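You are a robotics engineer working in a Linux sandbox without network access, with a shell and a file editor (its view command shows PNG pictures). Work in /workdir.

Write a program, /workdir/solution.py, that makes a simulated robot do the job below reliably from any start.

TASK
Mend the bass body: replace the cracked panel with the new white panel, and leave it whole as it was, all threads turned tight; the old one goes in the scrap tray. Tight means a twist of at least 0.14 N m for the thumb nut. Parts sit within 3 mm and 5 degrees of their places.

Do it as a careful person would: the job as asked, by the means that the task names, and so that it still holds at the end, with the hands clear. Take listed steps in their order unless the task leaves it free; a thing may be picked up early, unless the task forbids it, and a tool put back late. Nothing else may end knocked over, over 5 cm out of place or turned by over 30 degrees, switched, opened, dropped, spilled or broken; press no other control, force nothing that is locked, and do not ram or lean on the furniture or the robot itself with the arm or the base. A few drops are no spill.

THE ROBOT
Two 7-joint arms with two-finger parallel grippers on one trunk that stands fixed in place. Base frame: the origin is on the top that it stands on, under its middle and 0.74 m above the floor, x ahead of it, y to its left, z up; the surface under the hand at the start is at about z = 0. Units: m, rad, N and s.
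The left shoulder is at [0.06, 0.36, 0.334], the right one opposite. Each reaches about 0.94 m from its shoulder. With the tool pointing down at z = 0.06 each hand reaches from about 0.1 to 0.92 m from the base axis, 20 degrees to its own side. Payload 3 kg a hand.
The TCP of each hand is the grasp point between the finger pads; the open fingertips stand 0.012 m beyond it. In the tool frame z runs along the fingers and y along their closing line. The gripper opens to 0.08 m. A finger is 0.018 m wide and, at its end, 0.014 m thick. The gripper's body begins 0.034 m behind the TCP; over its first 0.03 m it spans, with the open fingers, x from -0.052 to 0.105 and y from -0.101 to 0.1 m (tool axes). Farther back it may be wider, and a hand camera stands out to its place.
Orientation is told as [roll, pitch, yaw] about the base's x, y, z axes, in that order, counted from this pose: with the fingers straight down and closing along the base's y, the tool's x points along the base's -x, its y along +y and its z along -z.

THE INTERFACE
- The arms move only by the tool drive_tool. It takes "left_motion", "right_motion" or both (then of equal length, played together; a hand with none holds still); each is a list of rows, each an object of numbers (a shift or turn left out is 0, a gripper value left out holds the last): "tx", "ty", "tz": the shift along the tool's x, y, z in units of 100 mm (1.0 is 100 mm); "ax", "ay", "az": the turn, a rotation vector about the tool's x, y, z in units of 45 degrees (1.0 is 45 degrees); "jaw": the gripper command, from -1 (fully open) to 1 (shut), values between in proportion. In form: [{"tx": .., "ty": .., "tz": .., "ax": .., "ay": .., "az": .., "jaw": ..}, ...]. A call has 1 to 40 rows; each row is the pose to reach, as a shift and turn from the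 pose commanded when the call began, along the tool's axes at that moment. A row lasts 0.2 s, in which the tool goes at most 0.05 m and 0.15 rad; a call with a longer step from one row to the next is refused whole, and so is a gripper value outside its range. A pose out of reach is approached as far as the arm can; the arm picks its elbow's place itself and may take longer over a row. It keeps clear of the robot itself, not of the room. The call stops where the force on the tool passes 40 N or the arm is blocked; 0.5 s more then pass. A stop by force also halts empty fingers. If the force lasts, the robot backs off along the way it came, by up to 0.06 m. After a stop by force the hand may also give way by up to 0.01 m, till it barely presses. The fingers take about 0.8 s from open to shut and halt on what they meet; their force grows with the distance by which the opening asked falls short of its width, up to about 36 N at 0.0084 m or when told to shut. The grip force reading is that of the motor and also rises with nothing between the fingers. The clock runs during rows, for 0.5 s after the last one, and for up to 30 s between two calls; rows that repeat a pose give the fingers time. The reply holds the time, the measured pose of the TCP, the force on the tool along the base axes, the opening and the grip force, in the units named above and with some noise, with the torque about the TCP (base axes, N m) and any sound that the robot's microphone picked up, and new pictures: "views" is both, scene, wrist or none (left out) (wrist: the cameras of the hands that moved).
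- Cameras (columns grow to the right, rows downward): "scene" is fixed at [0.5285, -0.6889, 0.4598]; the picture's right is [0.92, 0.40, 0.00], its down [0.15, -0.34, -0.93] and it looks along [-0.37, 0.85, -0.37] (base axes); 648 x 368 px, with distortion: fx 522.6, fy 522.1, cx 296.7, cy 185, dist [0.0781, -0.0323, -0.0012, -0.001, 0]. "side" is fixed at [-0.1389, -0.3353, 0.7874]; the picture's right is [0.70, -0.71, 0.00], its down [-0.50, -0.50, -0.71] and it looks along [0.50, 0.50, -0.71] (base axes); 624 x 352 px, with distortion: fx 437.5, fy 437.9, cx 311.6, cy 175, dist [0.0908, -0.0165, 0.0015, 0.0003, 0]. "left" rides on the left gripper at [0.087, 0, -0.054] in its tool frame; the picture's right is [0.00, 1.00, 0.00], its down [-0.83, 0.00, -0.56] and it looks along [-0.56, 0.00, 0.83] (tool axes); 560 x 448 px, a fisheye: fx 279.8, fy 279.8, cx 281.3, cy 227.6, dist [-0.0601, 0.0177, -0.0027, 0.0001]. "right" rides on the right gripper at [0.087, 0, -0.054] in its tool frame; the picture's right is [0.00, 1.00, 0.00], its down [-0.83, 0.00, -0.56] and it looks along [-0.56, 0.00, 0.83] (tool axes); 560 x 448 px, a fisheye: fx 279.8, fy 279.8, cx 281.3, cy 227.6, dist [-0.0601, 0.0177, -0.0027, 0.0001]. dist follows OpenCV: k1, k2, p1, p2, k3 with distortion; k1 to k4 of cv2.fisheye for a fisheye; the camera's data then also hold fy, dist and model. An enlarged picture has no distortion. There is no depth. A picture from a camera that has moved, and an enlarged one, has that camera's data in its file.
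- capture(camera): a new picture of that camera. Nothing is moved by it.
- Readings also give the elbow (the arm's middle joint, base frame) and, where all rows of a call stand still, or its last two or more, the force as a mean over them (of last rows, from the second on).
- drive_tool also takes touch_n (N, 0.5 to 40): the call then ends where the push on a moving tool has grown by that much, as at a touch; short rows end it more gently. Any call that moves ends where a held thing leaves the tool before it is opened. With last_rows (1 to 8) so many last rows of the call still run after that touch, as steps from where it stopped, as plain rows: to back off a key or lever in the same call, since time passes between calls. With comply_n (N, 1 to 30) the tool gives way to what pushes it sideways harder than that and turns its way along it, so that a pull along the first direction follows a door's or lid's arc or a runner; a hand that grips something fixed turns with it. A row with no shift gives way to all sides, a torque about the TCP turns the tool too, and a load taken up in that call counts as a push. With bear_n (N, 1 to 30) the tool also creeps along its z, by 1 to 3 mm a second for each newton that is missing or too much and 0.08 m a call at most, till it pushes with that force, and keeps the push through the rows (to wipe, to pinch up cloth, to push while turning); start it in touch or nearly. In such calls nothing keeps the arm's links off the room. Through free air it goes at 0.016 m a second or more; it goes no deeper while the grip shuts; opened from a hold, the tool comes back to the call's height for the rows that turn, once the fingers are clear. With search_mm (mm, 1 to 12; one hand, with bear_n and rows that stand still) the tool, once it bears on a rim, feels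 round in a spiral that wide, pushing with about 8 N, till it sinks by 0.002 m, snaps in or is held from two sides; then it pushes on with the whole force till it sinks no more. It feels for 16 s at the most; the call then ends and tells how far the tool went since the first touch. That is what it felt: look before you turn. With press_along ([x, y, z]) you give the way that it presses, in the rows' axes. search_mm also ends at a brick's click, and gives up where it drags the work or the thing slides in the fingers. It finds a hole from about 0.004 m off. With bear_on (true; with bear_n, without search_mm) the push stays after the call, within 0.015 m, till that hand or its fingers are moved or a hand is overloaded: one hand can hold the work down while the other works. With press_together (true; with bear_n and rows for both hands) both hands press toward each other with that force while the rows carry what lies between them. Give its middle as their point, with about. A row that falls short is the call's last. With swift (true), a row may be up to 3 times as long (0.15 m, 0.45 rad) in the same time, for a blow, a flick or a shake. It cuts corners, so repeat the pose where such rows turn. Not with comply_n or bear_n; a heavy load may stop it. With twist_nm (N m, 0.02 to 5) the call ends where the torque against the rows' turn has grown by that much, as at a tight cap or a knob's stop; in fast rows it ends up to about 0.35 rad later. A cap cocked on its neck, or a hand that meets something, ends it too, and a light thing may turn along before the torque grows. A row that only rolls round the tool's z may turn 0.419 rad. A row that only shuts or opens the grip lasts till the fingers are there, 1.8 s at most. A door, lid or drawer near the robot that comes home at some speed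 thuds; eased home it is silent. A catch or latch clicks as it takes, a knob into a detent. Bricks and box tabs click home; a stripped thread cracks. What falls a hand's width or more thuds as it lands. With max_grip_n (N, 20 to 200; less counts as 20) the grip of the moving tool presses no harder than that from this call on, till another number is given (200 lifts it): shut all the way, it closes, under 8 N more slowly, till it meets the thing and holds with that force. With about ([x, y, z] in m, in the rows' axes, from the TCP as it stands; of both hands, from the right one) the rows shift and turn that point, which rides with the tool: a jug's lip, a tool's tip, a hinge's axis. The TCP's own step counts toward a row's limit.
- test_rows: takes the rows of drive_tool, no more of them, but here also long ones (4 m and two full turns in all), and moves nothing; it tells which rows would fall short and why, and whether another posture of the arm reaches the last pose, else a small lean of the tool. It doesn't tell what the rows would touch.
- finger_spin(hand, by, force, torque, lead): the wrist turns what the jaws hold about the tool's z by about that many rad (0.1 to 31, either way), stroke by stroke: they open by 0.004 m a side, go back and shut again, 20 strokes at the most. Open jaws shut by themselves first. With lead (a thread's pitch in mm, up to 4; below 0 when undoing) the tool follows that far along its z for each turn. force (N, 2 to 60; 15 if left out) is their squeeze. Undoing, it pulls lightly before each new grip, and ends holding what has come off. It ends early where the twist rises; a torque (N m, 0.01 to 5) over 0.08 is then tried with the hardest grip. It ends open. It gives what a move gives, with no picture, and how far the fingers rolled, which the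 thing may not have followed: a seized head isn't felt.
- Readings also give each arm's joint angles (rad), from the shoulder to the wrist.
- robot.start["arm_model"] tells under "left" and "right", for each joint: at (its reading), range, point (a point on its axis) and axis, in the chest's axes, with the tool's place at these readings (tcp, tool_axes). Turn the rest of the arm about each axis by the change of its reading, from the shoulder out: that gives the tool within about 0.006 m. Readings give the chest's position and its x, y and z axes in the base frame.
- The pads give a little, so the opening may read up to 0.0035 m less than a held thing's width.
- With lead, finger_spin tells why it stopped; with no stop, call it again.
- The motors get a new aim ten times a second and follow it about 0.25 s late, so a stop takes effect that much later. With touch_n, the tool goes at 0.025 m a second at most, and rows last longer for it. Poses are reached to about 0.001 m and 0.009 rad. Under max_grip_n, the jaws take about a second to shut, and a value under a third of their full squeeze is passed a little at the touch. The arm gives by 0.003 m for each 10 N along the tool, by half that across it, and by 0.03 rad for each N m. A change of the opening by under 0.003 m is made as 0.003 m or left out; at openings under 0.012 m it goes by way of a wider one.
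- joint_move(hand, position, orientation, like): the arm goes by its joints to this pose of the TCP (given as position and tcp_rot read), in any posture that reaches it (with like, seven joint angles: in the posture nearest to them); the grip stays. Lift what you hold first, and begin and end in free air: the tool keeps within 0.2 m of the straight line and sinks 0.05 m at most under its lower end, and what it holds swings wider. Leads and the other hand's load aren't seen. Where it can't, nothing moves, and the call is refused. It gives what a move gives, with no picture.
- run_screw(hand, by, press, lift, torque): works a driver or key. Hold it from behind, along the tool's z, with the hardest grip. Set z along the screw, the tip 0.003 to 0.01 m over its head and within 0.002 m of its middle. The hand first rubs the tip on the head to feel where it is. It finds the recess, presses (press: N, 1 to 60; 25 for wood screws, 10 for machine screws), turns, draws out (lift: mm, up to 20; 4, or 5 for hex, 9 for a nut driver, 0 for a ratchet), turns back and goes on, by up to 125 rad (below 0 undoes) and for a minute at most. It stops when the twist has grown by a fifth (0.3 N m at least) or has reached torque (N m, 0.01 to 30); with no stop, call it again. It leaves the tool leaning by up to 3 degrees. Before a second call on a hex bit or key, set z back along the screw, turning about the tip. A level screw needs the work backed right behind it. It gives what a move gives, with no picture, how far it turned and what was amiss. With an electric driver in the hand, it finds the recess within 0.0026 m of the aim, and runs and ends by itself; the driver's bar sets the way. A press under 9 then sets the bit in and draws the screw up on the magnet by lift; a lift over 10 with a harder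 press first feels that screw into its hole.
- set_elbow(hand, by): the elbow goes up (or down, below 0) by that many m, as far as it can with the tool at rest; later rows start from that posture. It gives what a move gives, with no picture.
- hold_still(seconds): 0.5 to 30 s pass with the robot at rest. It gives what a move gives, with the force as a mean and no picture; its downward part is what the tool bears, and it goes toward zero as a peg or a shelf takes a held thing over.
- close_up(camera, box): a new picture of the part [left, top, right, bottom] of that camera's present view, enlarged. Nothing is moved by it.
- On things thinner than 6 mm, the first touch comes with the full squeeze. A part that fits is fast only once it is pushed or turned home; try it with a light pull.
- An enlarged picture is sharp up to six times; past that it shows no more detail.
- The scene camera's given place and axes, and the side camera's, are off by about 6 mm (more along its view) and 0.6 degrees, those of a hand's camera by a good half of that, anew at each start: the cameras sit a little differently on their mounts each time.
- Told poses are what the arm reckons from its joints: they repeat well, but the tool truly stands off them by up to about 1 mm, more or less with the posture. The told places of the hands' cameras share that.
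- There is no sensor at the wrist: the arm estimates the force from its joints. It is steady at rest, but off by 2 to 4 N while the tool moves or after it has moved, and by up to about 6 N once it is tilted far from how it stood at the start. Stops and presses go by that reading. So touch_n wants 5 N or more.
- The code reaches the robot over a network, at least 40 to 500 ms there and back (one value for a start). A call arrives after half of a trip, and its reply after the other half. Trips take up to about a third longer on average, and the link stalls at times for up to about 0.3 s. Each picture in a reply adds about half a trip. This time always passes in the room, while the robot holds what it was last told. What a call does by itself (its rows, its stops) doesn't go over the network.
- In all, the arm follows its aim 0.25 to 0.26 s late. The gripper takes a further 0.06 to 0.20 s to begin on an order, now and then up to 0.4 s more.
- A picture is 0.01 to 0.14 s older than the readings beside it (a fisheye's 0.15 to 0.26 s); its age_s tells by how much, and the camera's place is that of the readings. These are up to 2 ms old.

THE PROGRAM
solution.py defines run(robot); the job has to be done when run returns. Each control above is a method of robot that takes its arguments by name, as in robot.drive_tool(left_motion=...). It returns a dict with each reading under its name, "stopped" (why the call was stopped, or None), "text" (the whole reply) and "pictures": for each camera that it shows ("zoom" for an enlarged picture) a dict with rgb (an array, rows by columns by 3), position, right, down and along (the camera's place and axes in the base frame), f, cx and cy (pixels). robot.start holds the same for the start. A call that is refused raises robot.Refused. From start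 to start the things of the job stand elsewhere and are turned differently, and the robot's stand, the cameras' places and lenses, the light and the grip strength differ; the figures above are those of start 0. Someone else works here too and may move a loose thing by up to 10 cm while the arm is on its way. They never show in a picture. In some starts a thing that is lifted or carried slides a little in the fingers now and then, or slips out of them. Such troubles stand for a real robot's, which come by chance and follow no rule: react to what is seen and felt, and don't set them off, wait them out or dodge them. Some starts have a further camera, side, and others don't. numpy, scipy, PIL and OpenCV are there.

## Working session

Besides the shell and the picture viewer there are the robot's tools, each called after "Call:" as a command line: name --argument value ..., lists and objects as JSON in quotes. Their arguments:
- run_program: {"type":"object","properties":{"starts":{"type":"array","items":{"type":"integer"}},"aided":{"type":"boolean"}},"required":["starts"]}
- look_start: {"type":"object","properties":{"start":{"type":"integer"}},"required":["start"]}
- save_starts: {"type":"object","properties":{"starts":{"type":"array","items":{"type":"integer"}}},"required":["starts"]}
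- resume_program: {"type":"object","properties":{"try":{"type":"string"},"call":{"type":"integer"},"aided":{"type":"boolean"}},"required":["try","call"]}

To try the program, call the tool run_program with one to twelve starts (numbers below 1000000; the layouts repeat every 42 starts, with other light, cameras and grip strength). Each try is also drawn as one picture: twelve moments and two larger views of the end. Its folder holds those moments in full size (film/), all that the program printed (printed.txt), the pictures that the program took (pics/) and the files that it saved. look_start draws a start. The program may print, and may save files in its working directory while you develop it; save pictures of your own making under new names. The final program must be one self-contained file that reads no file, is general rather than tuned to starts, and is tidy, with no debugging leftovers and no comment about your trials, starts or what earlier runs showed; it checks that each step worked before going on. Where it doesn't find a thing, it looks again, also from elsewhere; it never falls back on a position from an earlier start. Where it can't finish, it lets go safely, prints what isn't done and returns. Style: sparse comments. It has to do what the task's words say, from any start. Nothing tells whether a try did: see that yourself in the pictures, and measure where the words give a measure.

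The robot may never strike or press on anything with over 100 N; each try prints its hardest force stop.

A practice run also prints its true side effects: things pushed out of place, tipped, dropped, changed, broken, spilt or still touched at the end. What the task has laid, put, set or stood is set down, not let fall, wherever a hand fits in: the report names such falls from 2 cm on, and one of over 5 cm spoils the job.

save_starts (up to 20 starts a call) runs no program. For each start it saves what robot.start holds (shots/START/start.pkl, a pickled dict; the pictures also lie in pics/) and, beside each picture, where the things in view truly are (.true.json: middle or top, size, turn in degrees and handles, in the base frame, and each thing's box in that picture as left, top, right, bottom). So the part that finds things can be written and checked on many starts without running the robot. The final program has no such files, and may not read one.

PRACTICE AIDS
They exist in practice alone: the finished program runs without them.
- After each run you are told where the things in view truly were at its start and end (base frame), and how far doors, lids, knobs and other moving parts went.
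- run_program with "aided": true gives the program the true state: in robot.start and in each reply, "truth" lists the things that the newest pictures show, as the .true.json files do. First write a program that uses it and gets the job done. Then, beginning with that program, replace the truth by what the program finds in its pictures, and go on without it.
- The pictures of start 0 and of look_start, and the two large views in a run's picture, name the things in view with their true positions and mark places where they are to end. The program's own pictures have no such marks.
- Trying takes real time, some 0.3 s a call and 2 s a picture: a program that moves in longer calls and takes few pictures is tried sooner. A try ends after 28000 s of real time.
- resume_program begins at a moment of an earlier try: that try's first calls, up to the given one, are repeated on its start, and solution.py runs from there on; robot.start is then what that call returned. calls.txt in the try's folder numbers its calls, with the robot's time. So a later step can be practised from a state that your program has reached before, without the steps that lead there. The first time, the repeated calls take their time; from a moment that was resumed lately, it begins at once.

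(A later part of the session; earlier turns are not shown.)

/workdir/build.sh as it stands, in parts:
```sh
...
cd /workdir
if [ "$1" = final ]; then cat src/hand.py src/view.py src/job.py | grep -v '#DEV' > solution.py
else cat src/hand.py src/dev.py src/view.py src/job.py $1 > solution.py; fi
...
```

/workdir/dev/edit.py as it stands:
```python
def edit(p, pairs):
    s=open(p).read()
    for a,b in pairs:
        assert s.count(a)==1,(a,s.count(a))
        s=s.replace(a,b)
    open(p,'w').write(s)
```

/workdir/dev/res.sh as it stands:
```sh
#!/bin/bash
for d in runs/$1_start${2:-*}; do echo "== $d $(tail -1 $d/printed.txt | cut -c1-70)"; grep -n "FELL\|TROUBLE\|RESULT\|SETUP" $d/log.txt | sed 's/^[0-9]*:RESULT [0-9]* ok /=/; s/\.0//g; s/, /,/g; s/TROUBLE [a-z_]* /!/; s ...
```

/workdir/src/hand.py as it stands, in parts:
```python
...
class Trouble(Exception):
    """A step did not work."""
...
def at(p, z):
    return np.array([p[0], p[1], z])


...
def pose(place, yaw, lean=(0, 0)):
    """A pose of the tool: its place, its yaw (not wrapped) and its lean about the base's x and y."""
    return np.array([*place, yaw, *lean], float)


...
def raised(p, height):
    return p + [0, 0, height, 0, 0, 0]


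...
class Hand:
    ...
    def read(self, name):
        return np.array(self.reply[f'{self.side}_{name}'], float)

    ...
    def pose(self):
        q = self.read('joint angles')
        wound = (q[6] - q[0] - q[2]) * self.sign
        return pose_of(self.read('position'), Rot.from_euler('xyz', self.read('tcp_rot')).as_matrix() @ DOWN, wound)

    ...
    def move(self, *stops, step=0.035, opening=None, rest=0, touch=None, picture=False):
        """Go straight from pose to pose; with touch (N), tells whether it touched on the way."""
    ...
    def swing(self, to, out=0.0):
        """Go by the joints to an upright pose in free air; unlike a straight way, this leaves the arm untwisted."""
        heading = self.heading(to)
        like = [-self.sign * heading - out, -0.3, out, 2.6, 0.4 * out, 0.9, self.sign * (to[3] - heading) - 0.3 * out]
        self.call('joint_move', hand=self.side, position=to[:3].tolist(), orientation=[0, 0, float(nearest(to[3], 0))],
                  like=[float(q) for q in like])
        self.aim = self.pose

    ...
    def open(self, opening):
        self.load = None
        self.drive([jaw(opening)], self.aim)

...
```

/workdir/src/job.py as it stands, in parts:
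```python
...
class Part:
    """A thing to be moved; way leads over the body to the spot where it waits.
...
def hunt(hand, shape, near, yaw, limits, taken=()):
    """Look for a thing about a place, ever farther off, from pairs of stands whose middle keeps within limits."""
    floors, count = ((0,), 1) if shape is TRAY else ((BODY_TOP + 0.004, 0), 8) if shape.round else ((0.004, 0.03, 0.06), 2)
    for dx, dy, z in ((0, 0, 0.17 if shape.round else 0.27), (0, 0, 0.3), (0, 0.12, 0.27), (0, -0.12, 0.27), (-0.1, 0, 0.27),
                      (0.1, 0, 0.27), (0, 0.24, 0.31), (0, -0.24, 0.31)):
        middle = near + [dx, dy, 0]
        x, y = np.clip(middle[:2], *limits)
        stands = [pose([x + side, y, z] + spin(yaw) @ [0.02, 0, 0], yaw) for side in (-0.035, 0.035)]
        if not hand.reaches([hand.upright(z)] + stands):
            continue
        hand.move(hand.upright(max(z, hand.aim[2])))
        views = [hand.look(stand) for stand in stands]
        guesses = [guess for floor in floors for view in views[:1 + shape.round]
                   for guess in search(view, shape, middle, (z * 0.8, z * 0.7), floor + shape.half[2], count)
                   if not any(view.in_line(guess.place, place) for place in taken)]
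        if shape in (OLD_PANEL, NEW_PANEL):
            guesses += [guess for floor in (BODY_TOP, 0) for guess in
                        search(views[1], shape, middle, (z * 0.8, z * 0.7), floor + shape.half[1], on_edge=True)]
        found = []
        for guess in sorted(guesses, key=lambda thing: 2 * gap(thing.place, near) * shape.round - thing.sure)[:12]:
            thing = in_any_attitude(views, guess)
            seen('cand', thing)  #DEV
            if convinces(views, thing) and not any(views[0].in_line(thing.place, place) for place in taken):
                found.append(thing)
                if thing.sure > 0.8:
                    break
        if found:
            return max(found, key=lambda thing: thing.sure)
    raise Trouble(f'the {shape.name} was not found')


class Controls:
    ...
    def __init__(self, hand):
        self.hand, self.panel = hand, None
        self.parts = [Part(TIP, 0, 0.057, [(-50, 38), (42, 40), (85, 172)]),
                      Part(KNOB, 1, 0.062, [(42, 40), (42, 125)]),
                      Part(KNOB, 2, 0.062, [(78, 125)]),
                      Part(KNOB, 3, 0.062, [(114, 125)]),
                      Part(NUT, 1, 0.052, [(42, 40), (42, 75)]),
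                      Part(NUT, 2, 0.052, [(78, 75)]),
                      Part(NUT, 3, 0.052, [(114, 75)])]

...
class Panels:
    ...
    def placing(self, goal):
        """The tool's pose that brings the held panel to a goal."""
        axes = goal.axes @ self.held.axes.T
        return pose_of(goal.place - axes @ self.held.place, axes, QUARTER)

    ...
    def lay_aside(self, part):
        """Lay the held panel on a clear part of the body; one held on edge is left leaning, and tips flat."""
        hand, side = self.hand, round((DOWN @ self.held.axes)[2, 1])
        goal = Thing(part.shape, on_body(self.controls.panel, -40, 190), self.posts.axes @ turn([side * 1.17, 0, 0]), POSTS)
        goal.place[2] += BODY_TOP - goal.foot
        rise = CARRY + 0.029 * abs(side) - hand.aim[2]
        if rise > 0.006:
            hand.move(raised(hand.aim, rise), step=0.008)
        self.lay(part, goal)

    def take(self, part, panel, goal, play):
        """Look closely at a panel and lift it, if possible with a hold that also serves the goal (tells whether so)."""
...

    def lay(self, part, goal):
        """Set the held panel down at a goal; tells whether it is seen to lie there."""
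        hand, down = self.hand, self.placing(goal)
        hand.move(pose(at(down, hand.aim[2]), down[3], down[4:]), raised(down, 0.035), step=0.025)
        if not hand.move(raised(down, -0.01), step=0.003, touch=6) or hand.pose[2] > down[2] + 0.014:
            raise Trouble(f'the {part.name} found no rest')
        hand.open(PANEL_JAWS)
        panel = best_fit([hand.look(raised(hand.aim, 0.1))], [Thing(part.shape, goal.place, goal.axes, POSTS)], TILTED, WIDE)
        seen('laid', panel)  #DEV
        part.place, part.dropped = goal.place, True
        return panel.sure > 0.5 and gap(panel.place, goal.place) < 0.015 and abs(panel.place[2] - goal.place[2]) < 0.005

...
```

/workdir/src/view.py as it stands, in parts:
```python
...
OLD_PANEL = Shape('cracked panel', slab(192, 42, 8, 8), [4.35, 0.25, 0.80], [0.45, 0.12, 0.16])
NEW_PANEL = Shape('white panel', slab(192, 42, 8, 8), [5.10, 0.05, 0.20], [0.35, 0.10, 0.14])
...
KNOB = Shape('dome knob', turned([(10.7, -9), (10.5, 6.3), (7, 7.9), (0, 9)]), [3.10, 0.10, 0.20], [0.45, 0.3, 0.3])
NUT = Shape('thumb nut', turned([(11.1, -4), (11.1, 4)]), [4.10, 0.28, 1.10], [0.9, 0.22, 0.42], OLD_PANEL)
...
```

```bash
cd /workdir; python3 - <<'E'
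import sys; sys.path.insert(0,'dev')
from edit import edit
edit('src/job.py',[
('''    def lay(self, part, goal):
        """Set the held panel down at a goal; tells whether it is seen to lie there."""
        hand, down = self.hand, self.placing(goal)
        hand.move(pose(at(down, hand.aim[2]), down[3], down[4:]), raised(down, 0.035), step=0.025)
        if not hand.move(raised(down, -0.01), step=0.003, touch=6) or hand.pose[2] > down[2] + 0.014:
''','''    def lay(self, part, goal, slack=0.014):
        """Set the held panel down within slack of a goal's height; tells whether it is seen to lie there."""
        hand, down = self.hand, self.placing(goal)
        hand.move(pose(at(down, hand.aim[2]), down[3], down[4:]), raised(down, 0.021 + slack), step=0.025)
        if not hand.move(raised(down, -slack), step=0.003, touch=6) or hand.pose[2] > down[2] + slack:
'''),
('''        self.lay(part, goal)

    def take(''','''        self.lay(part, goal, 0.04)

    def take('''),
('''    for dx, dy, z in ((0, 0, 0.17 if shape.round else 0.27), (0, 0, 0.3),''','''    is_panel, found = shape in (OLD_PANEL, NEW_PANEL), []
    for dx, dy, z in ((0, 0, 0.17 if shape.round else 0.27), (0, 0, 0.3),'''),
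('''        if shape in (OLD_PANEL, NEW_PANEL):
            guesses +=''','''        if is_panel:
            guesses +='''),
('''        found = []
        for guess in sorted(''','''        for guess in sorted('''),
('''        if found:
            return max(found, key=lambda thing: thing.sure)
    raise Trouble(f'the {shape.name} was not found')
''','''        if any(thing.sure > 0.8 or not is_panel for thing in found):
            break
    if not found:
        raise Trouble(f'the {shape.name} was not found')
    return max(found, key=lambda thing: thing.sure)
'''),
('''[(-50, 38), (42, 40), (85, 172)]),
                      Part(KNOB, 1, 0.062, [(42, 40), (42, 125)]),
                      Part(KNOB, 2, 0.062, [(78, 125)]),
                      Part(KNOB, 3, 0.062, [(114, 125)]),
                      Part(NUT, 1, 0.052, [(42, 40), (42, 75)]),
                      Part(NUT, 2, 0.052, [(78, 75)]),
                      Part(NUT, 3, 0.052, [(114, 75)])]''','''[(-50, 38), (42, 40), (82, 183)]),
                      Part(KNOB, 1, 0.062, [(42, 40), (39, 136)]),
                      Part(KNOB, 2, 0.062, [(74, 136)]),
                      Part(KNOB, 3, 0.062, [(109, 136)]),
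                      Part(NUT, 1, 0.052, [(42, 40), (42, 87)]),
                      Part(NUT, 2, 0.052, [(77, 87)]),
                      Part(NUT, 3, 0.052, [(112, 87)])]'''),
])
E
./build.sh; cp -r src src_v5
```

```text
(no output)
```

Call:
run_program --starts '[93,97,103,122,115,116,124,129,134,95,84,89]' --aided true

```text
start 93: the program ran to its end; ended at 1029 s after 419 calls; force stops 0; side effects: none; picture: runs/058_start93/film.png
truly, at the start (base frame, m): white panel middle [0.223, 0.125, 0.012], turned -90.0 degrees; thumb nut middle [0.254, -0.091, 0.056], turned -90.0 degrees; dome knob middle [0.254, -0.091, 0.071], turned -90.0 degrees; thumb nut middle [0.254, -0.139, 0.056], turned -90.0 degrees; dome knob middle [0.254, -0.139, 0.071], turned -90.0 degrees; thumb nut middle [0.254, -0.187, 0.056], turned -90.0 degrees; dome knob middle [0.254, -0.187, 0.071], turned -90.0 degrees; switch tip middle [0.254, -0.235, 0.067], turned -90.0 degrees; cracked panel middle [0.254, -0.163, 0.048], turned -90.0 degrees; scrap tray top [0.364, 0.162, 0.004], turned -84.0 degrees; leaflet middle [0.565, 0.209, 0.133], turned -88.0 degrees; scrap tray middle [0.364, 0.162, 0.013], turned -84.0 degrees; bass body middle [0.349, -0.24, 0.038], turned -90.0 degrees; patch plug middle [0.291, -0.671, 0.007], turned 132.0 degrees; patch plug middle [0.249, -0.671, 0.007], turned 8.0 degrees
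truly, at the end (base frame, m): white panel middle [0.257, -0.161, 0.048], turned -90.0 degrees; thumb nut middle [0.257, -0.09, 0.056], turned 103.0 degrees; dome knob middle [0.257, -0.09, 0.071], turned -90.0 degrees; thumb nut middle [0.256, -0.138, 0.056], turned 104.0 degrees; dome knob middle [0.256, -0.138, 0.071], turned -90.0 degrees; thumb nut middle [0.256, -0.186, 0.056], turned 101.0 degrees; dome knob middle [0.256, -0.186, 0.071], turned -90.0 degrees; switch tip middle [0.255, -0.234, 0.067], turned -90.0 degrees; cracked panel middle [0.367, 0.162, 0.008], turned -84.0 degrees; scrap tray top [0.364, 0.162, 0.004], turned -84.0 degrees; bass body middle [0.35, -0.239, 0.038], turned -90.0 degrees; patch plug middle [0.291, -0.671, 0.007], turned 132.0 degrees; patch plug middle [0.249, -0.671, 0.007], turned 8.0 degrees; scrap tray middle [0.364, 0.162, 0.013], turned -84.0 degrees
Done.

start 97: the program ran to its end; ended at 962 s after 421 calls; force stops 0; side effects: none; picture: runs/058_start97/film.png
truly, at the start (base frame, m): white panel middle [0.173, 0.175, 0.012], turned -90.0 degrees; thumb nut middle [0.204, -0.041, 0.056], turned -90.0 degrees; dome knob middle [0.204, -0.041, 0.071], turned -90.0 degrees; thumb nut middle [0.204, -0.089, 0.056], turned -90.0 degrees; dome knob middle [0.204, -0.089, 0.071], turned -90.0 degrees; thumb nut middle [0.204, -0.137, 0.056], turned -90.0 degrees; dome knob middle [0.204, -0.137, 0.071], turned -90.0 degrees; switch tip middle [0.204, -0.185, 0.067], turned -90.0 degrees; cracked panel middle [0.204, -0.113, 0.048], turned -90.0 degrees; scrap tray top [0.285, 0.228, 0.004], turned -91.0 degrees; bass body middle [0.299, -0.19, 0.038], turned -90.0 degrees; leaflet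 middle [0.501, 0.266, 0.133], turned -87.0 degrees; scrap tray middle [0.285, 0.228, 0.013], turned -91.0 degrees
truly, at the end (base frame, m): white panel middle [0.206, -0.109, 0.048], turned -91.0 degrees; thumb nut middle [0.208, -0.037, 0.056], turned 103.0 degrees; dome knob middle [0.208, -0.037, 0.071], turned -91.0 degrees; thumb nut middle [0.207, -0.085, 0.056], turned 102.0 degrees; dome knob middle [0.207, -0.085, 0.071], turned -92.0 degrees; thumb nut middle [0.206, -0.133, 0.056], turned 103.0 degrees; dome knob middle [0.206, -0.133, 0.071], turned -91.0 degrees; switch tip middle [0.205, -0.181, 0.066], turned -91.0 degrees; cracked panel middle [0.286, 0.229, 0.008], turned -90.0 degrees; scrap tray top [0.285, 0.228, 0.004], turned -91.0 degrees; bass body middle [0.3, -0.188, 0.038], turned -91.0 degrees; patch plug middle [0.241, -0.621, 0.007], turned 132.0 degrees; patch plug middle [0.199, -0.621, 0.007], turned 8.0 degrees; scrap tray middle [0.285, 0.228, 0.013], turned -91.0 degrees
Done.

start 103: the program ran to its end; ended at 1031 s after 421 calls; force stops 0; side effects: none; picture: runs/058_start103/film.png
truly, at the start (base frame, m): white panel middle [0.173, 0.175, 0.012], turned -90.0 degrees; thumb nut middle [0.204, -0.041, 0.056], turned -90.0 degrees; dome knob middle [0.204, -0.041, 0.071], turned -90.0 degrees; thumb nut middle [0.204, -0.089, 0.056], turned -90.0 degrees; dome knob middle [0.204, -0.089, 0.071], turned -90.0 degrees; thumb nut middle [0.204, -0.137, 0.056], turned -90.0 degrees; dome knob middle [0.204, -0.137, 0.071], turned -90.0 degrees; switch tip middle [0.204, -0.185, 0.067], turned -90.0 degrees; cracked panel middle [0.204, -0.113, 0.048], turned -90.0 degrees; scrap tray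 top [0.265, 0.2, 0.004], turned -90.0 degrees; leaflet middle [0.52, 0.263, 0.133], turned -93.0 degrees; bass body middle [0.299, -0.19, 0.038], turned -90.0 degrees; scrap tray middle [0.265, 0.2, 0.013], turned -90.0 degrees
truly, at the end (base frame, m): white panel middle [0.206, -0.107, 0.048], turned -91.0 degrees; thumb nut middle [0.208, -0.036, 0.056], turned 102.0 degrees; dome knob middle [0.208, -0.036, 0.071], turned -91.0 degrees; thumb nut middle [0.207, -0.084, 0.056], turned 103.0 degrees; dome knob middle [0.207, -0.084, 0.071], turned -91.0 degrees; thumb nut middle [0.206, -0.132, 0.056], turned 103.0 degrees; dome knob middle [0.206, -0.132, 0.071], turned -91.0 degrees; switch tip middle [0.205, -0.18, 0.067], turned -92.0 degrees; cracked panel middle [0.265, 0.2, 0.008], turned -90.0 degrees; scrap tray top [0.265, 0.2, 0.004], turned -90.0 degrees; bass body middle [0.299, -0.186, 0.038], turned -91.0 degrees; scrap tray middle [0.265, 0.2, 0.013], turned -90.0 degrees; patch plug middle [0.241, -0.621, 0.007], turned 132.0 degrees; patch plug middle [0.199, -0.621, 0.007], turned 8.0 degrees
Done.

start 122: the program ran to its end; ended at 1034 s after 424 calls; force stops 0; side effects: none; picture: runs/058_start122/film.png
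truly, at the start (base frame, m): white panel middle [0.173, 0.225, 0.012], turned -90.0 degrees; thumb nut middle [0.204, 0.009, 0.056], turned -90.0 degrees; dome knob middle [0.204, 0.009, 0.071], turned -90.0 degrees; thumb nut middle [0.204, -0.039, 0.056], turned -90.0 degrees; dome knob middle [0.204, -0.039, 0.071], turned -90.0 degrees; thumb nut middle [0.204, -0.087, 0.056], turned -90.0 degrees; dome knob middle [0.204, -0.087, 0.071], turned -90.0 degrees; switch tip middle [0.204, -0.135, 0.067], turned -90.0 degrees; cracked panel middle [0.204, -0.063, 0.048], turned -90.0 degrees; scrap tray top [0.341, 0.241, 0.004], turned -93.0 degrees; leaflet middle [0.516, 0.311, 0.133], turned -89.0 degrees; bass body middle [0.299, -0.14, 0.038], turned -90.0 degrees; scrap tray middle [0.341, 0.241, 0.013], turned -93.0 degrees
truly, at the end (base frame, m): white panel middle [0.203, -0.06, 0.048], turned -90.0 degrees; thumb nut middle [0.204, 0.011, 0.056], turned 105.0 degrees; dome knob middle [0.204, 0.011, 0.071], turned -90.0 degrees; thumb nut middle [0.203, -0.037, 0.056], turned 103.0 degrees; dome knob middle [0.203, -0.037, 0.071], turned -90.0 degrees; thumb nut middle [0.203, -0.085, 0.056], turned 102.0 degrees; dome knob middle [0.203, -0.085, 0.071], turned -91.0 degrees; switch tip middle [0.203, -0.133, 0.067], turned -90.0 degrees; cracked panel middle [0.341, 0.24, 0.008], turned -93.0 degrees; scrap tray top [0.341, 0.241, 0.004], turned -93.0 degrees; bass body middle [0.298, -0.138, 0.038], turned -90.0 degrees; patch plug middle [0.241, -0.571, 0.007], turned 132.0 degrees; patch plug middle [0.199, -0.571, 0.007], turned 8.0 degrees; scrap tray middle [0.341, 0.241, 0.013], turned -93.0 degrees
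Done.

start 115: the program ran to its end; ended at 1063 s after 421 calls; force stops 0; side effects: none; picture: runs/058_start115/film.png
truly, at the start (base frame, m): white panel middle [0.273, 0.125, 0.012], turned -90.0 degrees; thumb nut middle [0.304, -0.091, 0.056], turned -90.0 degrees; dome knob middle [0.304, -0.091, 0.071], turned -90.0 degrees; thumb nut middle [0.304, -0.139, 0.056], turned -90.0 degrees; dome knob middle [0.304, -0.139, 0.071], turned -90.0 degrees; thumb nut middle [0.304, -0.187, 0.056], turned -90.0 degrees; dome knob middle [0.304, -0.187, 0.071], turned -90.0 degrees; switch tip middle [0.304, -0.235, 0.067], turned -90.0 degrees; cracked panel middle [0.304, -0.163, 0.048], turned -90.0 degrees; scrap tray top [0.426, 0.184, 0.004], turned -76.0 degrees; leaflet middle [0.627, 0.21, 0.133], turned -90.0 degrees; scrap tray middle [0.426, 0.184, 0.013], turned -76.0 degrees; bass body middle [0.399, -0.24, 0.038], turned -90.0 degrees
truly, at the end (base frame, m): white panel middle [0.308, -0.156, 0.048], turned -92.0 degrees; thumb nut middle [0.31, -0.085, 0.056], turned 88.0 degrees; dome knob middle [0.31, -0.085, 0.071], turned -92.0 degrees; thumb nut middle [0.308, -0.133, 0.056], turned 88.0 degrees; dome knob middle [0.308, -0.133, 0.071], turned -91.0 degrees; thumb nut middle [0.307, -0.181, 0.056], turned 87.0 degrees; dome knob middle [0.307, -0.181, 0.071], turned -92.0 degrees; switch tip middle [0.306, -0.228, 0.066], turned -92.0 degrees; cracked panel middle [0.427, 0.184, 0.008], turned -76.0 degrees; scrap tray top [0.426, 0.184, 0.004], turned -76.0 degrees; bass body middle [0.401, -0.236, 0.038], turned -92.0 degrees; patch plug middle [0.341, -0.671, 0.007], turned 132.0 degrees; patch plug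 middle [0.299, -0.671, 0.007], turned 8.0 degrees; power plug middle [0.257, -0.678, 0.006], turned 8.0 degrees
Done.

start 116: the program ran to its end; ended at 1020 s after 414 calls; force stops 0; side effects: none; picture: runs/058_start116/film.png
truly, at the start (base frame, m): white panel middle [0.273, 0.275, 0.012], turned -90.0 degrees; thumb nut middle [0.304, 0.059, 0.056], turned -90.0 degrees; dome knob middle [0.304, 0.059, 0.071], turned -90.0 degrees; thumb nut middle [0.304, 0.011, 0.056], turned -90.0 degrees; dome knob middle [0.304, 0.011, 0.071], turned -90.0 degrees; thumb nut middle [0.304, -0.037, 0.056], turned -90.0 degrees; dome knob middle [0.304, -0.037, 0.071], turned -90.0 degrees; switch tip middle [0.304, -0.085, 0.067], turned -90.0 degrees; cracked panel middle [0.304, -0.013, 0.048], turned -90.0 degrees; scrap tray top [0.391, 0.329, 0.004], turned -100.0 degrees; bass body middle [0.399, -0.09, 0.038], turned -90.0 degrees; leaflet middle [0.604, 0.371, 0.133], turned -90.0 degrees; scrap tray middle [0.391, 0.329, 0.013], turned -100.0 degrees
truly, at the end (base frame, m): white panel middle [0.305, -0.011, 0.048], turned -90.0 degrees; thumb nut middle [0.305, 0.06, 0.056], turned 102.0 degrees; dome knob middle [0.305, 0.06, 0.071], turned -91.0 degrees; thumb nut middle [0.305, 0.012, 0.056], turned 102.0 degrees; dome knob middle [0.305, 0.012, 0.071], turned -90.0 degrees; thumb nut middle [0.305, -0.036, 0.056], turned 103.0 degrees; dome knob middle [0.305, -0.036, 0.071], turned -90.0 degrees; switch tip middle [0.305, -0.084, 0.066], turned -90.0 degrees; cracked panel middle [0.393, 0.33, 0.008], turned -100.0 degrees; scrap tray top [0.391, 0.329, 0.004], turned -100.0 degrees; bass body middle [0.4,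 -0.089, 0.038], turned -90.0 degrees; patch plug middle [0.341, -0.521, 0.007], turned 132.0 degrees; patch plug middle [0.299, -0.521, 0.007], turned 8.0 degrees; power plug middle [0.257, -0.528, 0.006], turned 8.0 degrees; patch lead middle [0.32, -0.638, 0.003]; power plug middle [0.215, -0.528, 0.006], turned 98.0 degrees
Done.

start 124: the program ran to its end; ended at 1057 s after 422 calls; force stops 0; side effects: none; picture: runs/058_start124/film.png
truly, at the start (base frame, m): white panel middle [0.223, 0.275, 0.012], turned -90.0 degrees; thumb nut middle [0.254, 0.059, 0.056], turned -90.0 degrees; dome knob middle [0.254, 0.059, 0.071], turned -90.0 degrees; thumb nut middle [0.254, 0.011, 0.056], turned -90.0 degrees; dome knob middle [0.254, 0.011, 0.071], turned -90.0 degrees; thumb nut middle [0.254, -0.037, 0.056], turned -90.0 degrees; dome knob middle [0.254, -0.037, 0.071], turned -90.0 degrees; switch tip middle [0.254, -0.085, 0.067], turned -90.0 degrees; cracked panel middle [0.254, -0.013, 0.048], turned -90.0 degrees; scrap tray top [0.36, 0.332, 0.004], turned -97.0 degrees; leaflet middle [0.566, 0.361, 0.133], turned -93.0 degrees; scrap tray middle [0.36, 0.332, 0.013], turned -97.0 degrees; bass body middle [0.349, -0.09, 0.038], turned -90.0 degrees
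truly, at the end (base frame, m): white panel middle [0.255, -0.01, 0.048], turned -90.0 degrees; thumb nut middle [0.255, 0.061, 0.056], turned 91.0 degrees; dome knob middle [0.255, 0.061, 0.071], turned -90.0 degrees; thumb nut middle [0.255, 0.013, 0.056], turned 106.0 degrees; dome knob middle [0.255, 0.013, 0.071], turned -91.0 degrees; thumb nut middle [0.255, -0.035, 0.056], turned 102.0 degrees; dome knob middle [0.255, -0.035, 0.071], turned -91.0 degrees; switch tip middle [0.254, -0.083, 0.066], turned -91.0 degrees; cracked panel middle [0.361, 0.334, 0.008], turned -97.0 degrees; scrap tray top [0.36, 0.332, 0.004], turned -97.0 degrees; bass body middle [0.349, -0.088, 0.038], turned -90.0 degrees; patch plug middle [0.291, -0.521, 0.007], turned 132.0 degrees; patch plug middle [0.249, -0.521, 0.007], turned 8.0 degrees; power plug middle [0.207, -0.528, 0.006], turned 8.0 degrees; patch lead middle [0.27, -0.638, 0.003]; power plug middle [0.165, -0.528, 0.006], turned 98.0 degrees
Done.

start 129: the program ran to its end; ended at 1041 s after 411 calls; force stops 0; side effects: none; picture: runs/058_start129/film.png
truly, at the start (base frame, m): white panel middle [0.273, 0.275, 0.012], turned -90.0 degrees; thumb nut middle [0.304, 0.059, 0.056], turned -90.0 degrees; dome knob middle [0.304, 0.059, 0.071], turned -90.0 degrees; thumb nut middle [0.304, 0.011, 0.056], turned -90.0 degrees; dome knob middle [0.304, 0.011, 0.071], turned -90.0 degrees; thumb nut middle [0.304, -0.037, 0.056], turned -90.0 degrees; dome knob middle [0.304, -0.037, 0.071], turned -90.0 degrees; switch tip middle [0.304, -0.085, 0.067], turned -90.0 degrees; cracked panel middle [0.304, -0.013, 0.048], turned -90.0 degrees; scrap tray top [0.401, 0.322,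 0.004], turned -104.0 degrees; leaflet middle [0.618, 0.371, 0.133], turned -89.0 degrees; scrap tray middle [0.401, 0.322, 0.013], turned -104.0 degrees; bass body middle [0.399, -0.09, 0.038], turned -90.0 degrees
truly, at the end (base frame, m): white panel middle [0.303, -0.01, 0.048], turned -90.0 degrees; thumb nut middle [0.304, 0.062, 0.056], turned 87.0 degrees; dome knob middle [0.304, 0.062, 0.071], turned -90.0 degrees; thumb nut middle [0.304, 0.014, 0.056], turned 103.0 degrees; dome knob middle [0.304, 0.014, 0.071], turned -90.0 degrees; thumb nut middle [0.303, -0.034, 0.056], turned 102.0 degrees; dome knob middle [0.303, -0.034, 0.071], turned -90.0 degrees; switch tip middle [0.303, -0.082, 0.067], turned -90.0 degrees; cracked panel middle [0.403, 0.323, 0.008], turned -104.0 degrees; scrap tray top [0.401, 0.322, 0.004], turned -104.0 degrees; bass body middle [0.398, -0.088, 0.038], turned -90.0 degrees; patch plug middle [0.341, -0.521, 0.007], turned 132.0 degrees; patch plug middle [0.299, -0.521, 0.007], turned 8.0 degrees; power plug middle [0.257, -0.528, 0.006], turned 8.0 degrees; patch lead middle [0.32, -0.638, 0.003]; power plug middle [0.215, -0.528, 0.006], turned 98.0 degrees
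Done.

start 134: the program ran to its end; ended at 1017 s after 415 calls; force stops 0; side effects: none; picture: runs/058_start134/film.png
truly, at the start (base frame, m): white panel middle [0.223, 0.175, 0.012], turned -90.0 degrees; thumb nut middle [0.254, -0.041, 0.056], turned -90.0 degrees; dome knob middle [0.254, -0.041, 0.071], turned -90.0 degrees; thumb nut middle [0.254, -0.089, 0.056], turned -90.0 degrees; dome knob middle [0.254, -0.089, 0.071], turned -90.0 degrees; thumb nut middle [0.254, -0.137, 0.056], turned -90.0 degrees; dome knob middle [0.254, -0.137, 0.071], turned -90.0 degrees; switch tip middle [0.254, -0.185, 0.067], turned -90.0 degrees; cracked panel middle [0.254, -0.113, 0.048], turned -90.0 degrees; scrap tray top [0.365, 0.216, 0.004], turned -108.0 degrees; leaflet middle [0.577, 0.26, 0.133], turned -90.0 degrees; bass body middle [0.349, -0.19, 0.038], turned -90.0 degrees; scrap tray middle [0.365, 0.216, 0.013], turned -108.0 degrees
truly, at the end (base frame, m): white panel middle [0.254, -0.111, 0.048], turned -90.0 degrees; thumb nut middle [0.254, -0.039, 0.056], turned 103.0 degrees; dome knob middle [0.254, -0.039, 0.071], turned -90.0 degrees; thumb nut middle [0.254, -0.087, 0.056], turned 106.0 degrees; dome knob middle [0.254, -0.087, 0.071], turned -91.0 degrees; thumb nut middle [0.254, -0.135, 0.056], turned 104.0 degrees; dome knob middle [0.254, -0.135, 0.071], turned -90.0 degrees; switch tip middle [0.254, -0.183, 0.067], turned -90.0 degrees; cracked panel middle [0.366, 0.217, 0.008], turned -108.0 degrees; scrap tray top [0.365, 0.216, 0.004], turned -108.0 degrees; bass body middle [0.349, -0.189, 0.038], turned -90.0 degrees; patch plug middle [0.291, -0.621, 0.007], turned 132.0 degrees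; patch plug middle [0.249, -0.621, 0.007], turned 8.0 degrees; power plug middle [0.207, -0.628, 0.006], turned 8.0 degrees; scrap tray middle [0.365, 0.216, 0.013], turned -108.0 degrees
Done.

start 95: the program ran to its end; ended at 1012 s after 419 calls; force stops 0; side effects: none; picture: runs/058_start95/film.png
truly, at the start (base frame, m): white panel middle [0.223, 0.275, 0.012], turned -90.0 degrees; thumb nut middle [0.254, 0.059, 0.056], turned -90.0 degrees; dome knob middle [0.254, 0.059, 0.071], turned -90.0 degrees; thumb nut middle [0.254, 0.011, 0.056], turned -90.0 degrees; dome knob middle [0.254, 0.011, 0.071], turned -90.0 degrees; thumb nut middle [0.254, -0.037, 0.056], turned -90.0 degrees; dome knob middle [0.254, -0.037, 0.071], turned -90.0 degrees; switch tip middle [0.254, -0.085, 0.067], turned -90.0 degrees; cracked panel middle [0.254, -0.013, 0.048], turned -90.0 degrees; scrap tray top [0.314, 0.284, 0.004], turned -89.0 degrees; leaflet middle [0.561, 0.361, 0.133], turned -90.0 degrees; scrap tray middle [0.314, 0.284, 0.013], turned -89.0 degrees; bass body middle [0.349, -0.09, 0.038], turned -90.0 degrees
truly, at the end (base frame, m): white panel middle [0.253, -0.011, 0.048], turned -90.0 degrees; thumb nut middle [0.254, 0.061, 0.056], turned 88.0 degrees; dome knob middle [0.254, 0.061, 0.071], turned -90.0 degrees; thumb nut middle [0.253, 0.013, 0.056], turned 104.0 degrees; dome knob middle [0.253, 0.013, 0.071], turned -90.0 degrees; thumb nut middle [0.253, -0.035, 0.056], turned 102.0 degrees; dome knob middle [0.253, -0.035, 0.071], turned -90.0 degrees; switch tip middle [0.253, -0.083, 0.067], turned -90.0 degrees; cracked panel middle [0.314, 0.284, 0.008], turned -89.0 degrees; scrap tray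 top [0.314, 0.284, 0.004], turned -89.0 degrees; bass body middle [0.348, -0.088, 0.038], turned -90.0 degrees; patch plug middle [0.291, -0.521, 0.007], turned 132.0 degrees; patch plug middle [0.249, -0.521, 0.007], turned 8.0 degrees; scrap tray middle [0.314, 0.284, 0.013], turned -89.0 degrees; power plug middle [0.207, -0.528, 0.006], turned 8.0 degrees; patch lead middle [0.27, -0.638, 0.003]
Done.

start 84: the program ran to its end; ended at 1078 s after 416 calls; force stops 0; side effects: none; picture: runs/058_start84/film.png
truly, at the start (base frame, m): white panel middle [0.223, 0.175, 0.012], turned -90.0 degrees; thumb nut middle [0.254, -0.041, 0.056], turned -90.0 degrees; dome knob middle [0.254, -0.041, 0.071], turned -90.0 degrees; thumb nut middle [0.254, -0.089, 0.056], turned -90.0 degrees; dome knob middle [0.254, -0.089, 0.071], turned -90.0 degrees; thumb nut middle [0.254, -0.137, 0.056], turned -90.0 degrees; dome knob middle [0.254, -0.137, 0.071], turned -90.0 degrees; switch tip middle [0.254, -0.185, 0.067], turned -90.0 degrees; cracked panel middle [0.254, -0.113, 0.048], turned -90.0 degrees; scrap tray top [0.344, 0.196, 0.004], turned -84.0 degrees; leaflet middle [0.546, 0.256, 0.133], turned -90.0 degrees; bass body middle [0.349, -0.19, 0.038], turned -90.0 degrees; scrap tray middle [0.344, 0.196, 0.013], turned -84.0 degrees
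truly, at the end (base frame, m): white panel middle [0.255, -0.11, 0.048], turned -91.0 degrees; thumb nut middle [0.256, -0.038, 0.056], turned 105.0 degrees; dome knob middle [0.256, -0.038, 0.071], turned -91.0 degrees; thumb nut middle [0.256, -0.086, 0.056], turned 103.0 degrees; dome knob middle [0.256, -0.086, 0.071], turned -91.0 degrees; thumb nut middle [0.255, -0.134, 0.056], turned 103.0 degrees; dome knob middle [0.255, -0.134, 0.071], turned -91.0 degrees; switch tip middle [0.254, -0.182, 0.066], turned -91.0 degrees; cracked panel middle [0.343, 0.194, 0.008], turned -84.0 degrees; scrap tray top [0.344, 0.196, 0.004], turned -84.0 degrees; bass body middle [0.349, -0.188, 0.038], turned -91.0 degrees; patch plug middle [0.291, -0.621, 0.007], turned 132.0 degrees; patch plug middle [0.249, -0.621, 0.007], turned 8.0 degrees; scrap tray middle [0.344, 0.196, 0.013], turned -84.0 degrees; power plug middle [0.207, -0.628, 0.006], turned 8.0 degrees
Done.

start 89: the program ran to its end; ended at 982 s after 417 calls; force stops 0; side effects: none; picture: runs/058_start89/film.png
truly, at the start (base frame, m): white panel middle [0.273, 0.175, 0.012], turned -90.0 degrees; thumb nut middle [0.304, -0.041, 0.056], turned -90.0 degrees; dome knob middle [0.304, -0.041, 0.071], turned -90.0 degrees; thumb nut middle [0.304, -0.089, 0.056], turned -90.0 degrees; dome knob middle [0.304, -0.089, 0.071], turned -90.0 degrees; thumb nut middle [0.304, -0.137, 0.056], turned -90.0 degrees; dome knob middle [0.304, -0.137, 0.071], turned -90.0 degrees; switch tip middle [0.304, -0.185, 0.067], turned -90.0 degrees; cracked panel middle [0.304, -0.113, 0.048], turned -90.0 degrees; scrap tray top [0.392, 0.224, 0.004], turned -103.0 degrees; leaflet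 middle [0.602, 0.27, 0.133], turned -91.0 degrees; bass body middle [0.399, -0.19, 0.038], turned -90.0 degrees; scrap tray middle [0.392, 0.224, 0.013], turned -103.0 degrees; patch plug middle [0.341, -0.621, 0.007], turned 132.0 degrees
truly, at the end (base frame, m): white panel middle [0.302, -0.108, 0.048], turned -91.0 degrees; thumb nut middle [0.304, -0.037, 0.056], turned 99.0 degrees; dome knob middle [0.304, -0.037, 0.071], turned -91.0 degrees; thumb nut middle [0.303, -0.085, 0.056], turned 100.0 degrees; dome knob middle [0.303, -0.085, 0.071], turned -92.0 degrees; thumb nut middle [0.303, -0.133, 0.056], turned 101.0 degrees; dome knob middle [0.303, -0.133, 0.071], turned -91.0 degrees; switch tip middle [0.302, -0.181, 0.067], turned -90.0 degrees; cracked panel middle [0.393, 0.224, 0.008], turned -102.0 degrees; scrap tray top [0.392, 0.224, 0.004], turned -103.0 degrees; bass body middle [0.397, -0.186, 0.038], turned -91.0 degrees; patch plug middle [0.341, -0.621, 0.007], turned 132.0 degrees; patch plug middle [0.299, -0.621, 0.007], turned 8.0 degrees; power plug middle [0.257, -0.628, 0.006], turned 8.0 degrees; power plug middle [0.215, -0.628, 0.006], turned 98.0 degrees; scrap tray middle [0.392, 0.224, 0.013], turned -103.0 degrees
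Done.
```

```bash
cd /workdir; for s in 115 103; do grep "SEE watch\|SEE mounted\|SEE calib" runs/058_start$s/log.txt | sed 's/SEE //; s/ panel//; s/tilt.*//; s/, /,/g; s/,0.048[0-9]*//' | awk '{printf "%s %s %s; ", substr($2,1,1),$3,$5}'; echo; echo; done; python3 - <<'E'
from PIL import Image
im=Image.open('/workdir/runs/058_start115/film.png'); print(im.size)
E
```

```text
c [0.3037,-0.1628] 89.8; c [0.3047,-0.1629] 89.7; c [0.3047,-0.1627] 89.7; c [0.3044,-0.1628] 89.7; c [0.3042,-0.1627] 89.6; c [0.3051,-0.1623] 89.7; c [0.3052,-0.1616] 89.4; c [0.3056,-0.1609] 89.2; c [0.3053,-0.1602] 89.4; w [0.3056,-0.1599] 89.2; w [0.3062,-0.1594] 89.0; w [0.3069,-0.1579] 88.7; w [0.3071,-0.1583] 88.7; w [0.3074,-0.1572] 88.5; w [0.3077,-0.1572] 88.5; w [0.3083,-0.1554] 88.1; w [0.3074,-0.156] 88.1; w [0.3081,-0.1559] 88.2; w [0.3082,-0.1559] 88.1; w [0.3082,-0.1559] 88.2; w [0.3085,-0.1556] 88.1; w [0.3084,-0.1559] 88.1; w [0.3086,-0.1557] 88.1; w [0.3088,-0.1559] 88.1; 

c [0.2042,-0.1129] 89.9; c [0.2049,-0.1129] 89.8; c [0.2048,-0.1126] 89.8; c [0.2048,-0.1132] 89.8; c [0.2042,-0.1126] 89.7; c [0.2049,-0.113] 89.8; c [0.2052,-0.1125] 89.6; c [0.2052,-0.1118] 89.5; c [0.2054,-0.1112] 89.5; w [0.2048,-0.1104] 89.4; w [0.2051,-0.1108] 89.3; w [0.2052,-0.1098] 89.1; w [0.2055,-0.1101] 89.0; w [0.2059,-0.1089] 88.8; w [0.2061,-0.1082] 88.8; w [0.2064,-0.1072] 88.4; w [0.206,-0.1074] 88.4; w [0.206,-0.1073] 88.4; w [0.2065,-0.1072] 88.4; w [0.2063,-0.107] 88.4; w [0.2066,-0.1068] 88.4; w [0.2069,-0.1069] 88.4; w [0.2071,-0.107] 88.4; w [0.2067,-0.1069] 88.4; 

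(1280, 1000)
```

View /workdir/runs/058_start115/film.png

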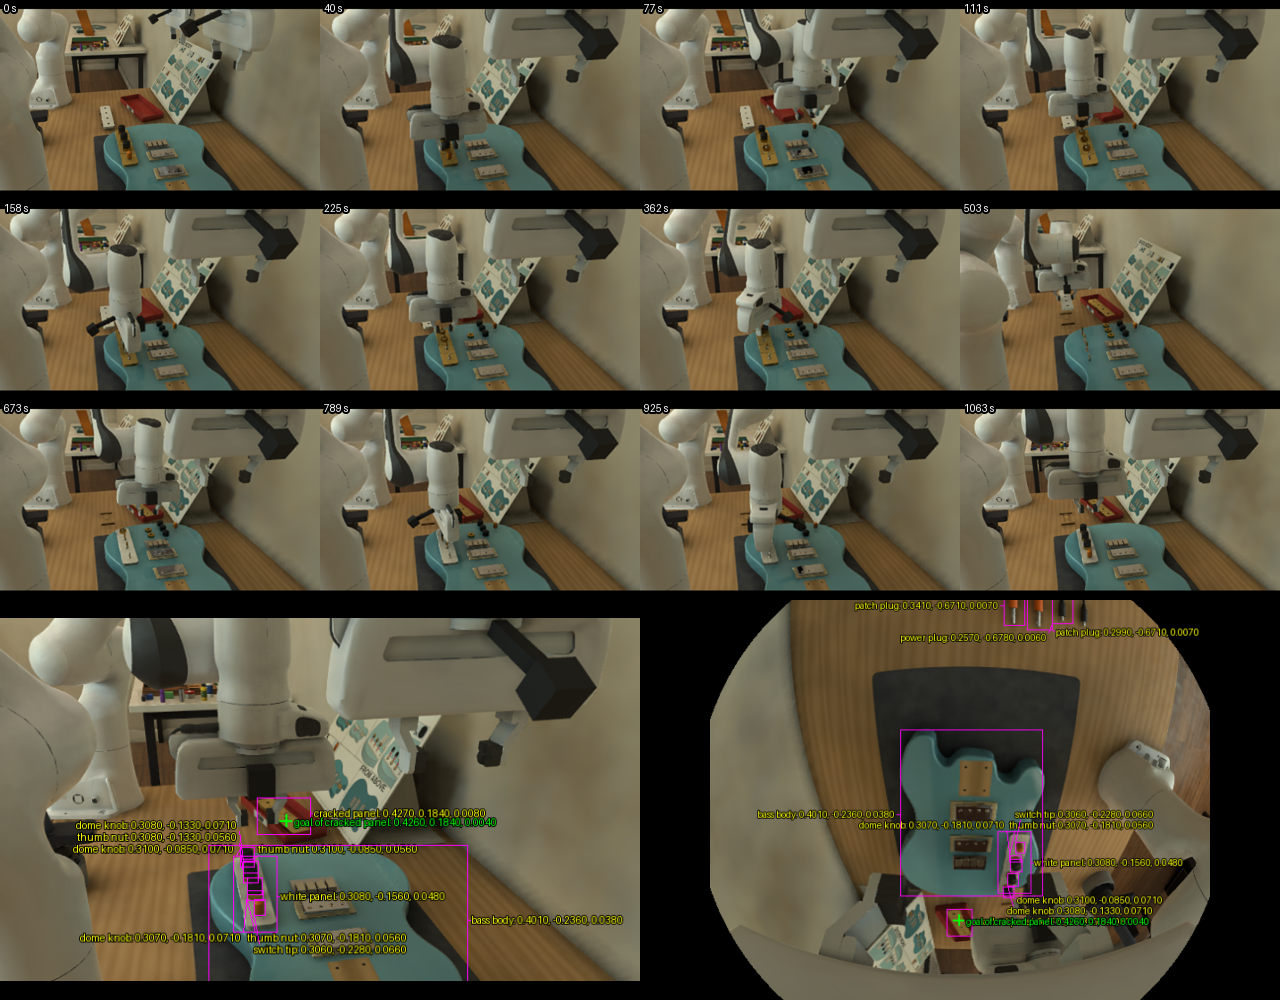

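```bash
cd /workdir; L=$(grep -n "SEE on post thumb" runs/058_start115/log.txt | sed -n 2p | cut -d: -f1); sed -n "$((L-2)),$((L+27))p" runs/058_start115/log.txt | sed 's/Q \[.*//; s/, /,/g; s/  */ /g' | cut -c1-150
```

```text
SEE watch cracked panel [0.3052,-0.1616,0.048] yaw 89.4 tilt 0 sure 1.0 sw 0.34 err [0.2,0.4,0.0] true yaw -90.0 tilt 0
 #101 t222.3 l [0.3059,-0.1254,0.1205] [-1.578,-0.0,-0.002] F [0.2,-1.1,-1.7] Mz 0.03 op 0.0344 0.1 wrist 
SEE on post thumb nut [0.3055,-0.1369,0.0577] yaw 0.0 tilt 0 sure 0.7 sw -0.13 err [0.5,1.1,1.7] true yaw -90.0 tilt 0
 #102 t223.5 l [0.3052,-0.1375,0.0965] [-1.58,0.001,-0.002] F [0.0,0.3,1.5] Mz 0.08 op 0.0344 0.1 
 #103 t224.9 l [0.3053,-0.1373,0.0966] [-1.578,-0.0,-0.002] F [0.0,0.3,1.5] Mz 0.09 op 0.0314 0.0 
 #104 t227.3 l [0.3053,-0.1385,0.0659] [-1.58,-0.0,-0.002] F [-0.6,0.1,2.3] Mz 0.36 op 0.0314 0.1 
 #105 t228.6 l [0.3054,-0.1385,0.066] [-1.578,-0.0,-0.002] F [-0.6,0.1,2.4] Mz 0.35 op 0.0314 0.0 
 #106 t229.9 l [0.306,-0.1374,0.0658] [-1.578,-0.0,-0.002] F [-0.6,-0.3,1.9] Mz 0.27 op 0.0314 0.0 
 #107 t233.2 l [0.305,-0.1382,0.0663] [-3.916,-0.009,0.005] F [-0.7,-0.7,0.0] Mz 0.29 op 0.0207 35.8 
 #108 t236.0 l [0.3044,-0.138,0.0672] [0.091,-0.002,0.005] F [-4.7,-4.2,-0.2] Mz 0.2 op 0.0205 36.3 
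 #109 t241.2 l [0.305,-0.1379,0.066] [-3.913,-0.002,-0.002] F [-0.7,-1.2,-0.4] Mz 0.18 op 0.0203 36.5 
 #110 t243.9 l [0.3047,-0.1377,0.0665] [0.091,-0.002,0.002] F [-5.1,-4.3,-0.2] Mz 0.21 op 0.0203 36.8 
 #111 t248.9 l [0.3055,-0.1377,0.066] [-3.918,-0.006,0.006] F [-2.1,-1.6,0.0] Mz 0.26 op 0.0211 36.3 
 #112 t251.7 l [0.3047,-0.1374,0.0665] [0.096,-0.005,-0.0] F [-3.3,1.3,0.7] Mz 0.18 op 0.0211 36.1 
 #113 t256.7 l [0.3054,-0.1381,0.0658] [-3.913,-0.003,-0.0] F [0.9,-3.4,0.8] Mz 0.19 op 0.0205 36.1 
 #114 t259.4 l [0.3047,-0.1374,0.0663] [0.091,-0.005,0.002] F [-3.9,0.3,-0.4] Mz 0.25 op 0.0203 36.0 
 #115 t264.0 l [0.3052,-0.1375,0.066] [-3.92,-0.007,-0.003] F [-0.1,-1.4,1.1] Mz 0.06 op 0.0207 36.4 
 #116 t266.7 l [0.3048,-0.1371,0.0667] [0.094,-0.004,-0.001] F [-5.2,2.1,0.8] Mz 0.16 op 0.0209 36.0 
 #117 t272.1 l [0.3056,-0.1377,0.066] [-3.918,-0.008,-0.001] F [-1.9,-0.9,0.3] Mz 0.28 op 0.0209 35.9 
 #118 t274.8 l [0.3046,-0.1375,0.0667] [0.091,-0.002,0.002] F [-3.3,1.1,-0.3] Mz 0.13 op 0.0209 36.2 
 #119 t279.7 l [0.3054,-0.1375,0.0661] [-3.92,-0.004,0.004] F [-0.4,-2.1,-1.2] Mz 0.08 op 0.0203 36.1 
 #120 t282.4 l [0.3049,-0.1373,0.0667] [0.087,-0.002,-0.0] F [-3.5,1.1,1.0] Mz 0.28 op 0.0203 36.4 
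 #121 t287.0 l [0.3057,-0.1378,0.0666] [-3.915,-0.003,-0.004] F [-0.4,0.1,-0.5] Mz 0.09 op 0.0211 36.4 
 #122 t289.7 l [0.3044,-0.1372,0.0672] [0.091,-0.0,0.002] F [-1.8,2.7,-0.1] Mz 0.22 op 0.0211 35.9 
 #123 t293.9 l [0.3056,-0.1375,0.066] [-3.918,-0.004,0.006] F [-0.7,-0.7,-1.1] Mz 0.14 op 0.0207 35.9 
 #124 t296.6 l [0.3051,-0.1371,0.0665] [0.089,-0.004,-0.0] F [-2.9,0.7,-0.5] Mz 0.11 op 0.0207 35.7 
 #125 t301.0 l [0.306,-0.1378,0.0663] [-3.917,-0.005,0.001] F [0.2,-0.4,-0.9] Mz 0.16 op 0.0207 36.0 
 #126 t303.8 l [0.3046,-0.1372,0.0668] [0.093,-0.003,0.005] F [-2.5,0.9,1.4] Mz 0.21 op 0.0207 36.3 
 #127 t306.7 l [0.3054,-0.1377,0.0744] [-3.089,-0.002,0.005] F [-0.5,-0.1,0.0] Mz 0.12 op 0.0308 0.1 
 #128 t307.9 l [0.3053,-0.1375,0.0744] [-3.086,-0.002,0.005] F [-0.4,0.7,0.1] Mz 0.1 op 0.0201 36.6 
```

```bash
cd /workdir; python3 - <<'E'
import sys; sys.path.insert(0,'dev')
from edit import edit
edit('src/hand.py',[('''"""Go by the joints to an upright pose in free air; unlike a straight way, this leaves the arm untwisted."""''','''"""Go by the joints to an upright pose in free air, ending with the elbow turned outward by about out."""''')])
E
./build.sh final; python3 - <<'E'
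import ast,builtins,re,symtable
src=open('/workdir/solution.py').read(); tree=ast.parse(src)
top=symtable.symtable(src,'s','exec'); names={s.get_name() for s in top.get_symbols() if s.is_assigned() or s.is_imported() or s.is_namespace()}
def walk(t):
    for s in t.get_symbols():
        if s.is_global() and s.is_referenced() and s.get_name() not in names and not hasattr(builtins,s.get_name()): print('undefined',s.get_name(),t.get_name())
        if t.get_type()=='function' and s.is_local() and not s.is_referenced() and not s.is_parameter() and s.get_name()!='_' and not any(s.get_name() in [x.get_name() for x in c.get_symbols()] for c in t.get_children()): print('unused local',s.get_name(),t.get_name())
    for c in t.get_children(): walk(c)
walk(top)
for n in list(names)+[f.name for f in ast.walk(tree) if isinstance(f,ast.FunctionDef)]:
    if len(re.findall(r'\b'+n+r'\b',src))<2: print('unused',n)
print(len(src.splitlines()),max(map(len,src.splitlines())), re.findall(r'open\(\'|pickle|truth|DEV|log\(\'',src))
E
grep -n "#" solution.py | cut -c1-160; cp solution.py dev/final_c.py; rm -rf src_v5; cp -r src src_v5
```

```text
unused local a turned
unused local d genexpr
unused local now misses
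unused local count hunt
unused local x hunt
unused local y hunt
unused local z track_down
unused run
unused run
1289 131 []
15:ELBOW_OUT = 0.9  # rad; close to its shoulder the arm needs the elbow turned away from the trunk
228:# Colours are [log brightness, log red/green, log green/blue].
260:POSTS = (-0.072, -0.024, 0.024, 0.072)  # along a panel; the first is the switch
406:        clear_of_foot = points @ up > np.min(shape.points @ up) + 0.2 * shape.half[2]  # shadows and reflections blur the foot
435:# How far a pose may be off, in shift and turn along its own axes; zero holds it.
444:NEAR, WIDE = (9, 5, 3, 2), (20, 14, 9, 5, 3, 2)  # pixels within which edges are sought, round by round
450:    play[-1, :len(things)] = 0.4  # pixels by which blur may swell an outline
555:    if shape.round and 0.35 < other.sure < 0.8:  # stronger edges nearby may have misled the fit
567:GRIP = 0.014  # of the TCP over the foot of what it takes: the fingertips stay 2 mm clear
568:CARRY = 0.083 + GRIP  # over the posts and knobs
573:THREAD = 39.5  # rad from the seat till a nut is free
575:NUT_FREE = 0.060  # foot of a nut that rests on its stud
579:PANEL_ASLANT = 0.0105  # opening of the fingers on the faces of a leaning panel
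752:        if part.shape is NUT:  # alike either way up; a half-turned one has its top to the right
766:                continue  # too near the wall or the leaflet
834:        slack = max(thing.place[2] - thing.foot - 0.001, 0.003)  # the fingertips must get down to its middle
839:        slants = [(-QUARTER, 0.53), (QUARTER, 0.85)]  # the camera leaves less room on its side
875:        start = hand.heading(post) - 0.8 + way * STROKE / 2  # centred in the wrist's range
921:                self.strokes(part, 2, 1, lead=0, step=0.2)  # a last nip; the pads slip before the thread can suffer
981:        part.inverted = hand.pose[2] < rest - 0.004  # the thread catches only one way up
1087:        if face[2] < 0.15 and face @ (panel.place - self.posts.place) < 0:  # it has tipped off the posts
1188:        tray = best_fit([view], [self.tray], LEVEL * [0, 1, 0, 0, 0, 1], WIDE)  # only its long sides show
```

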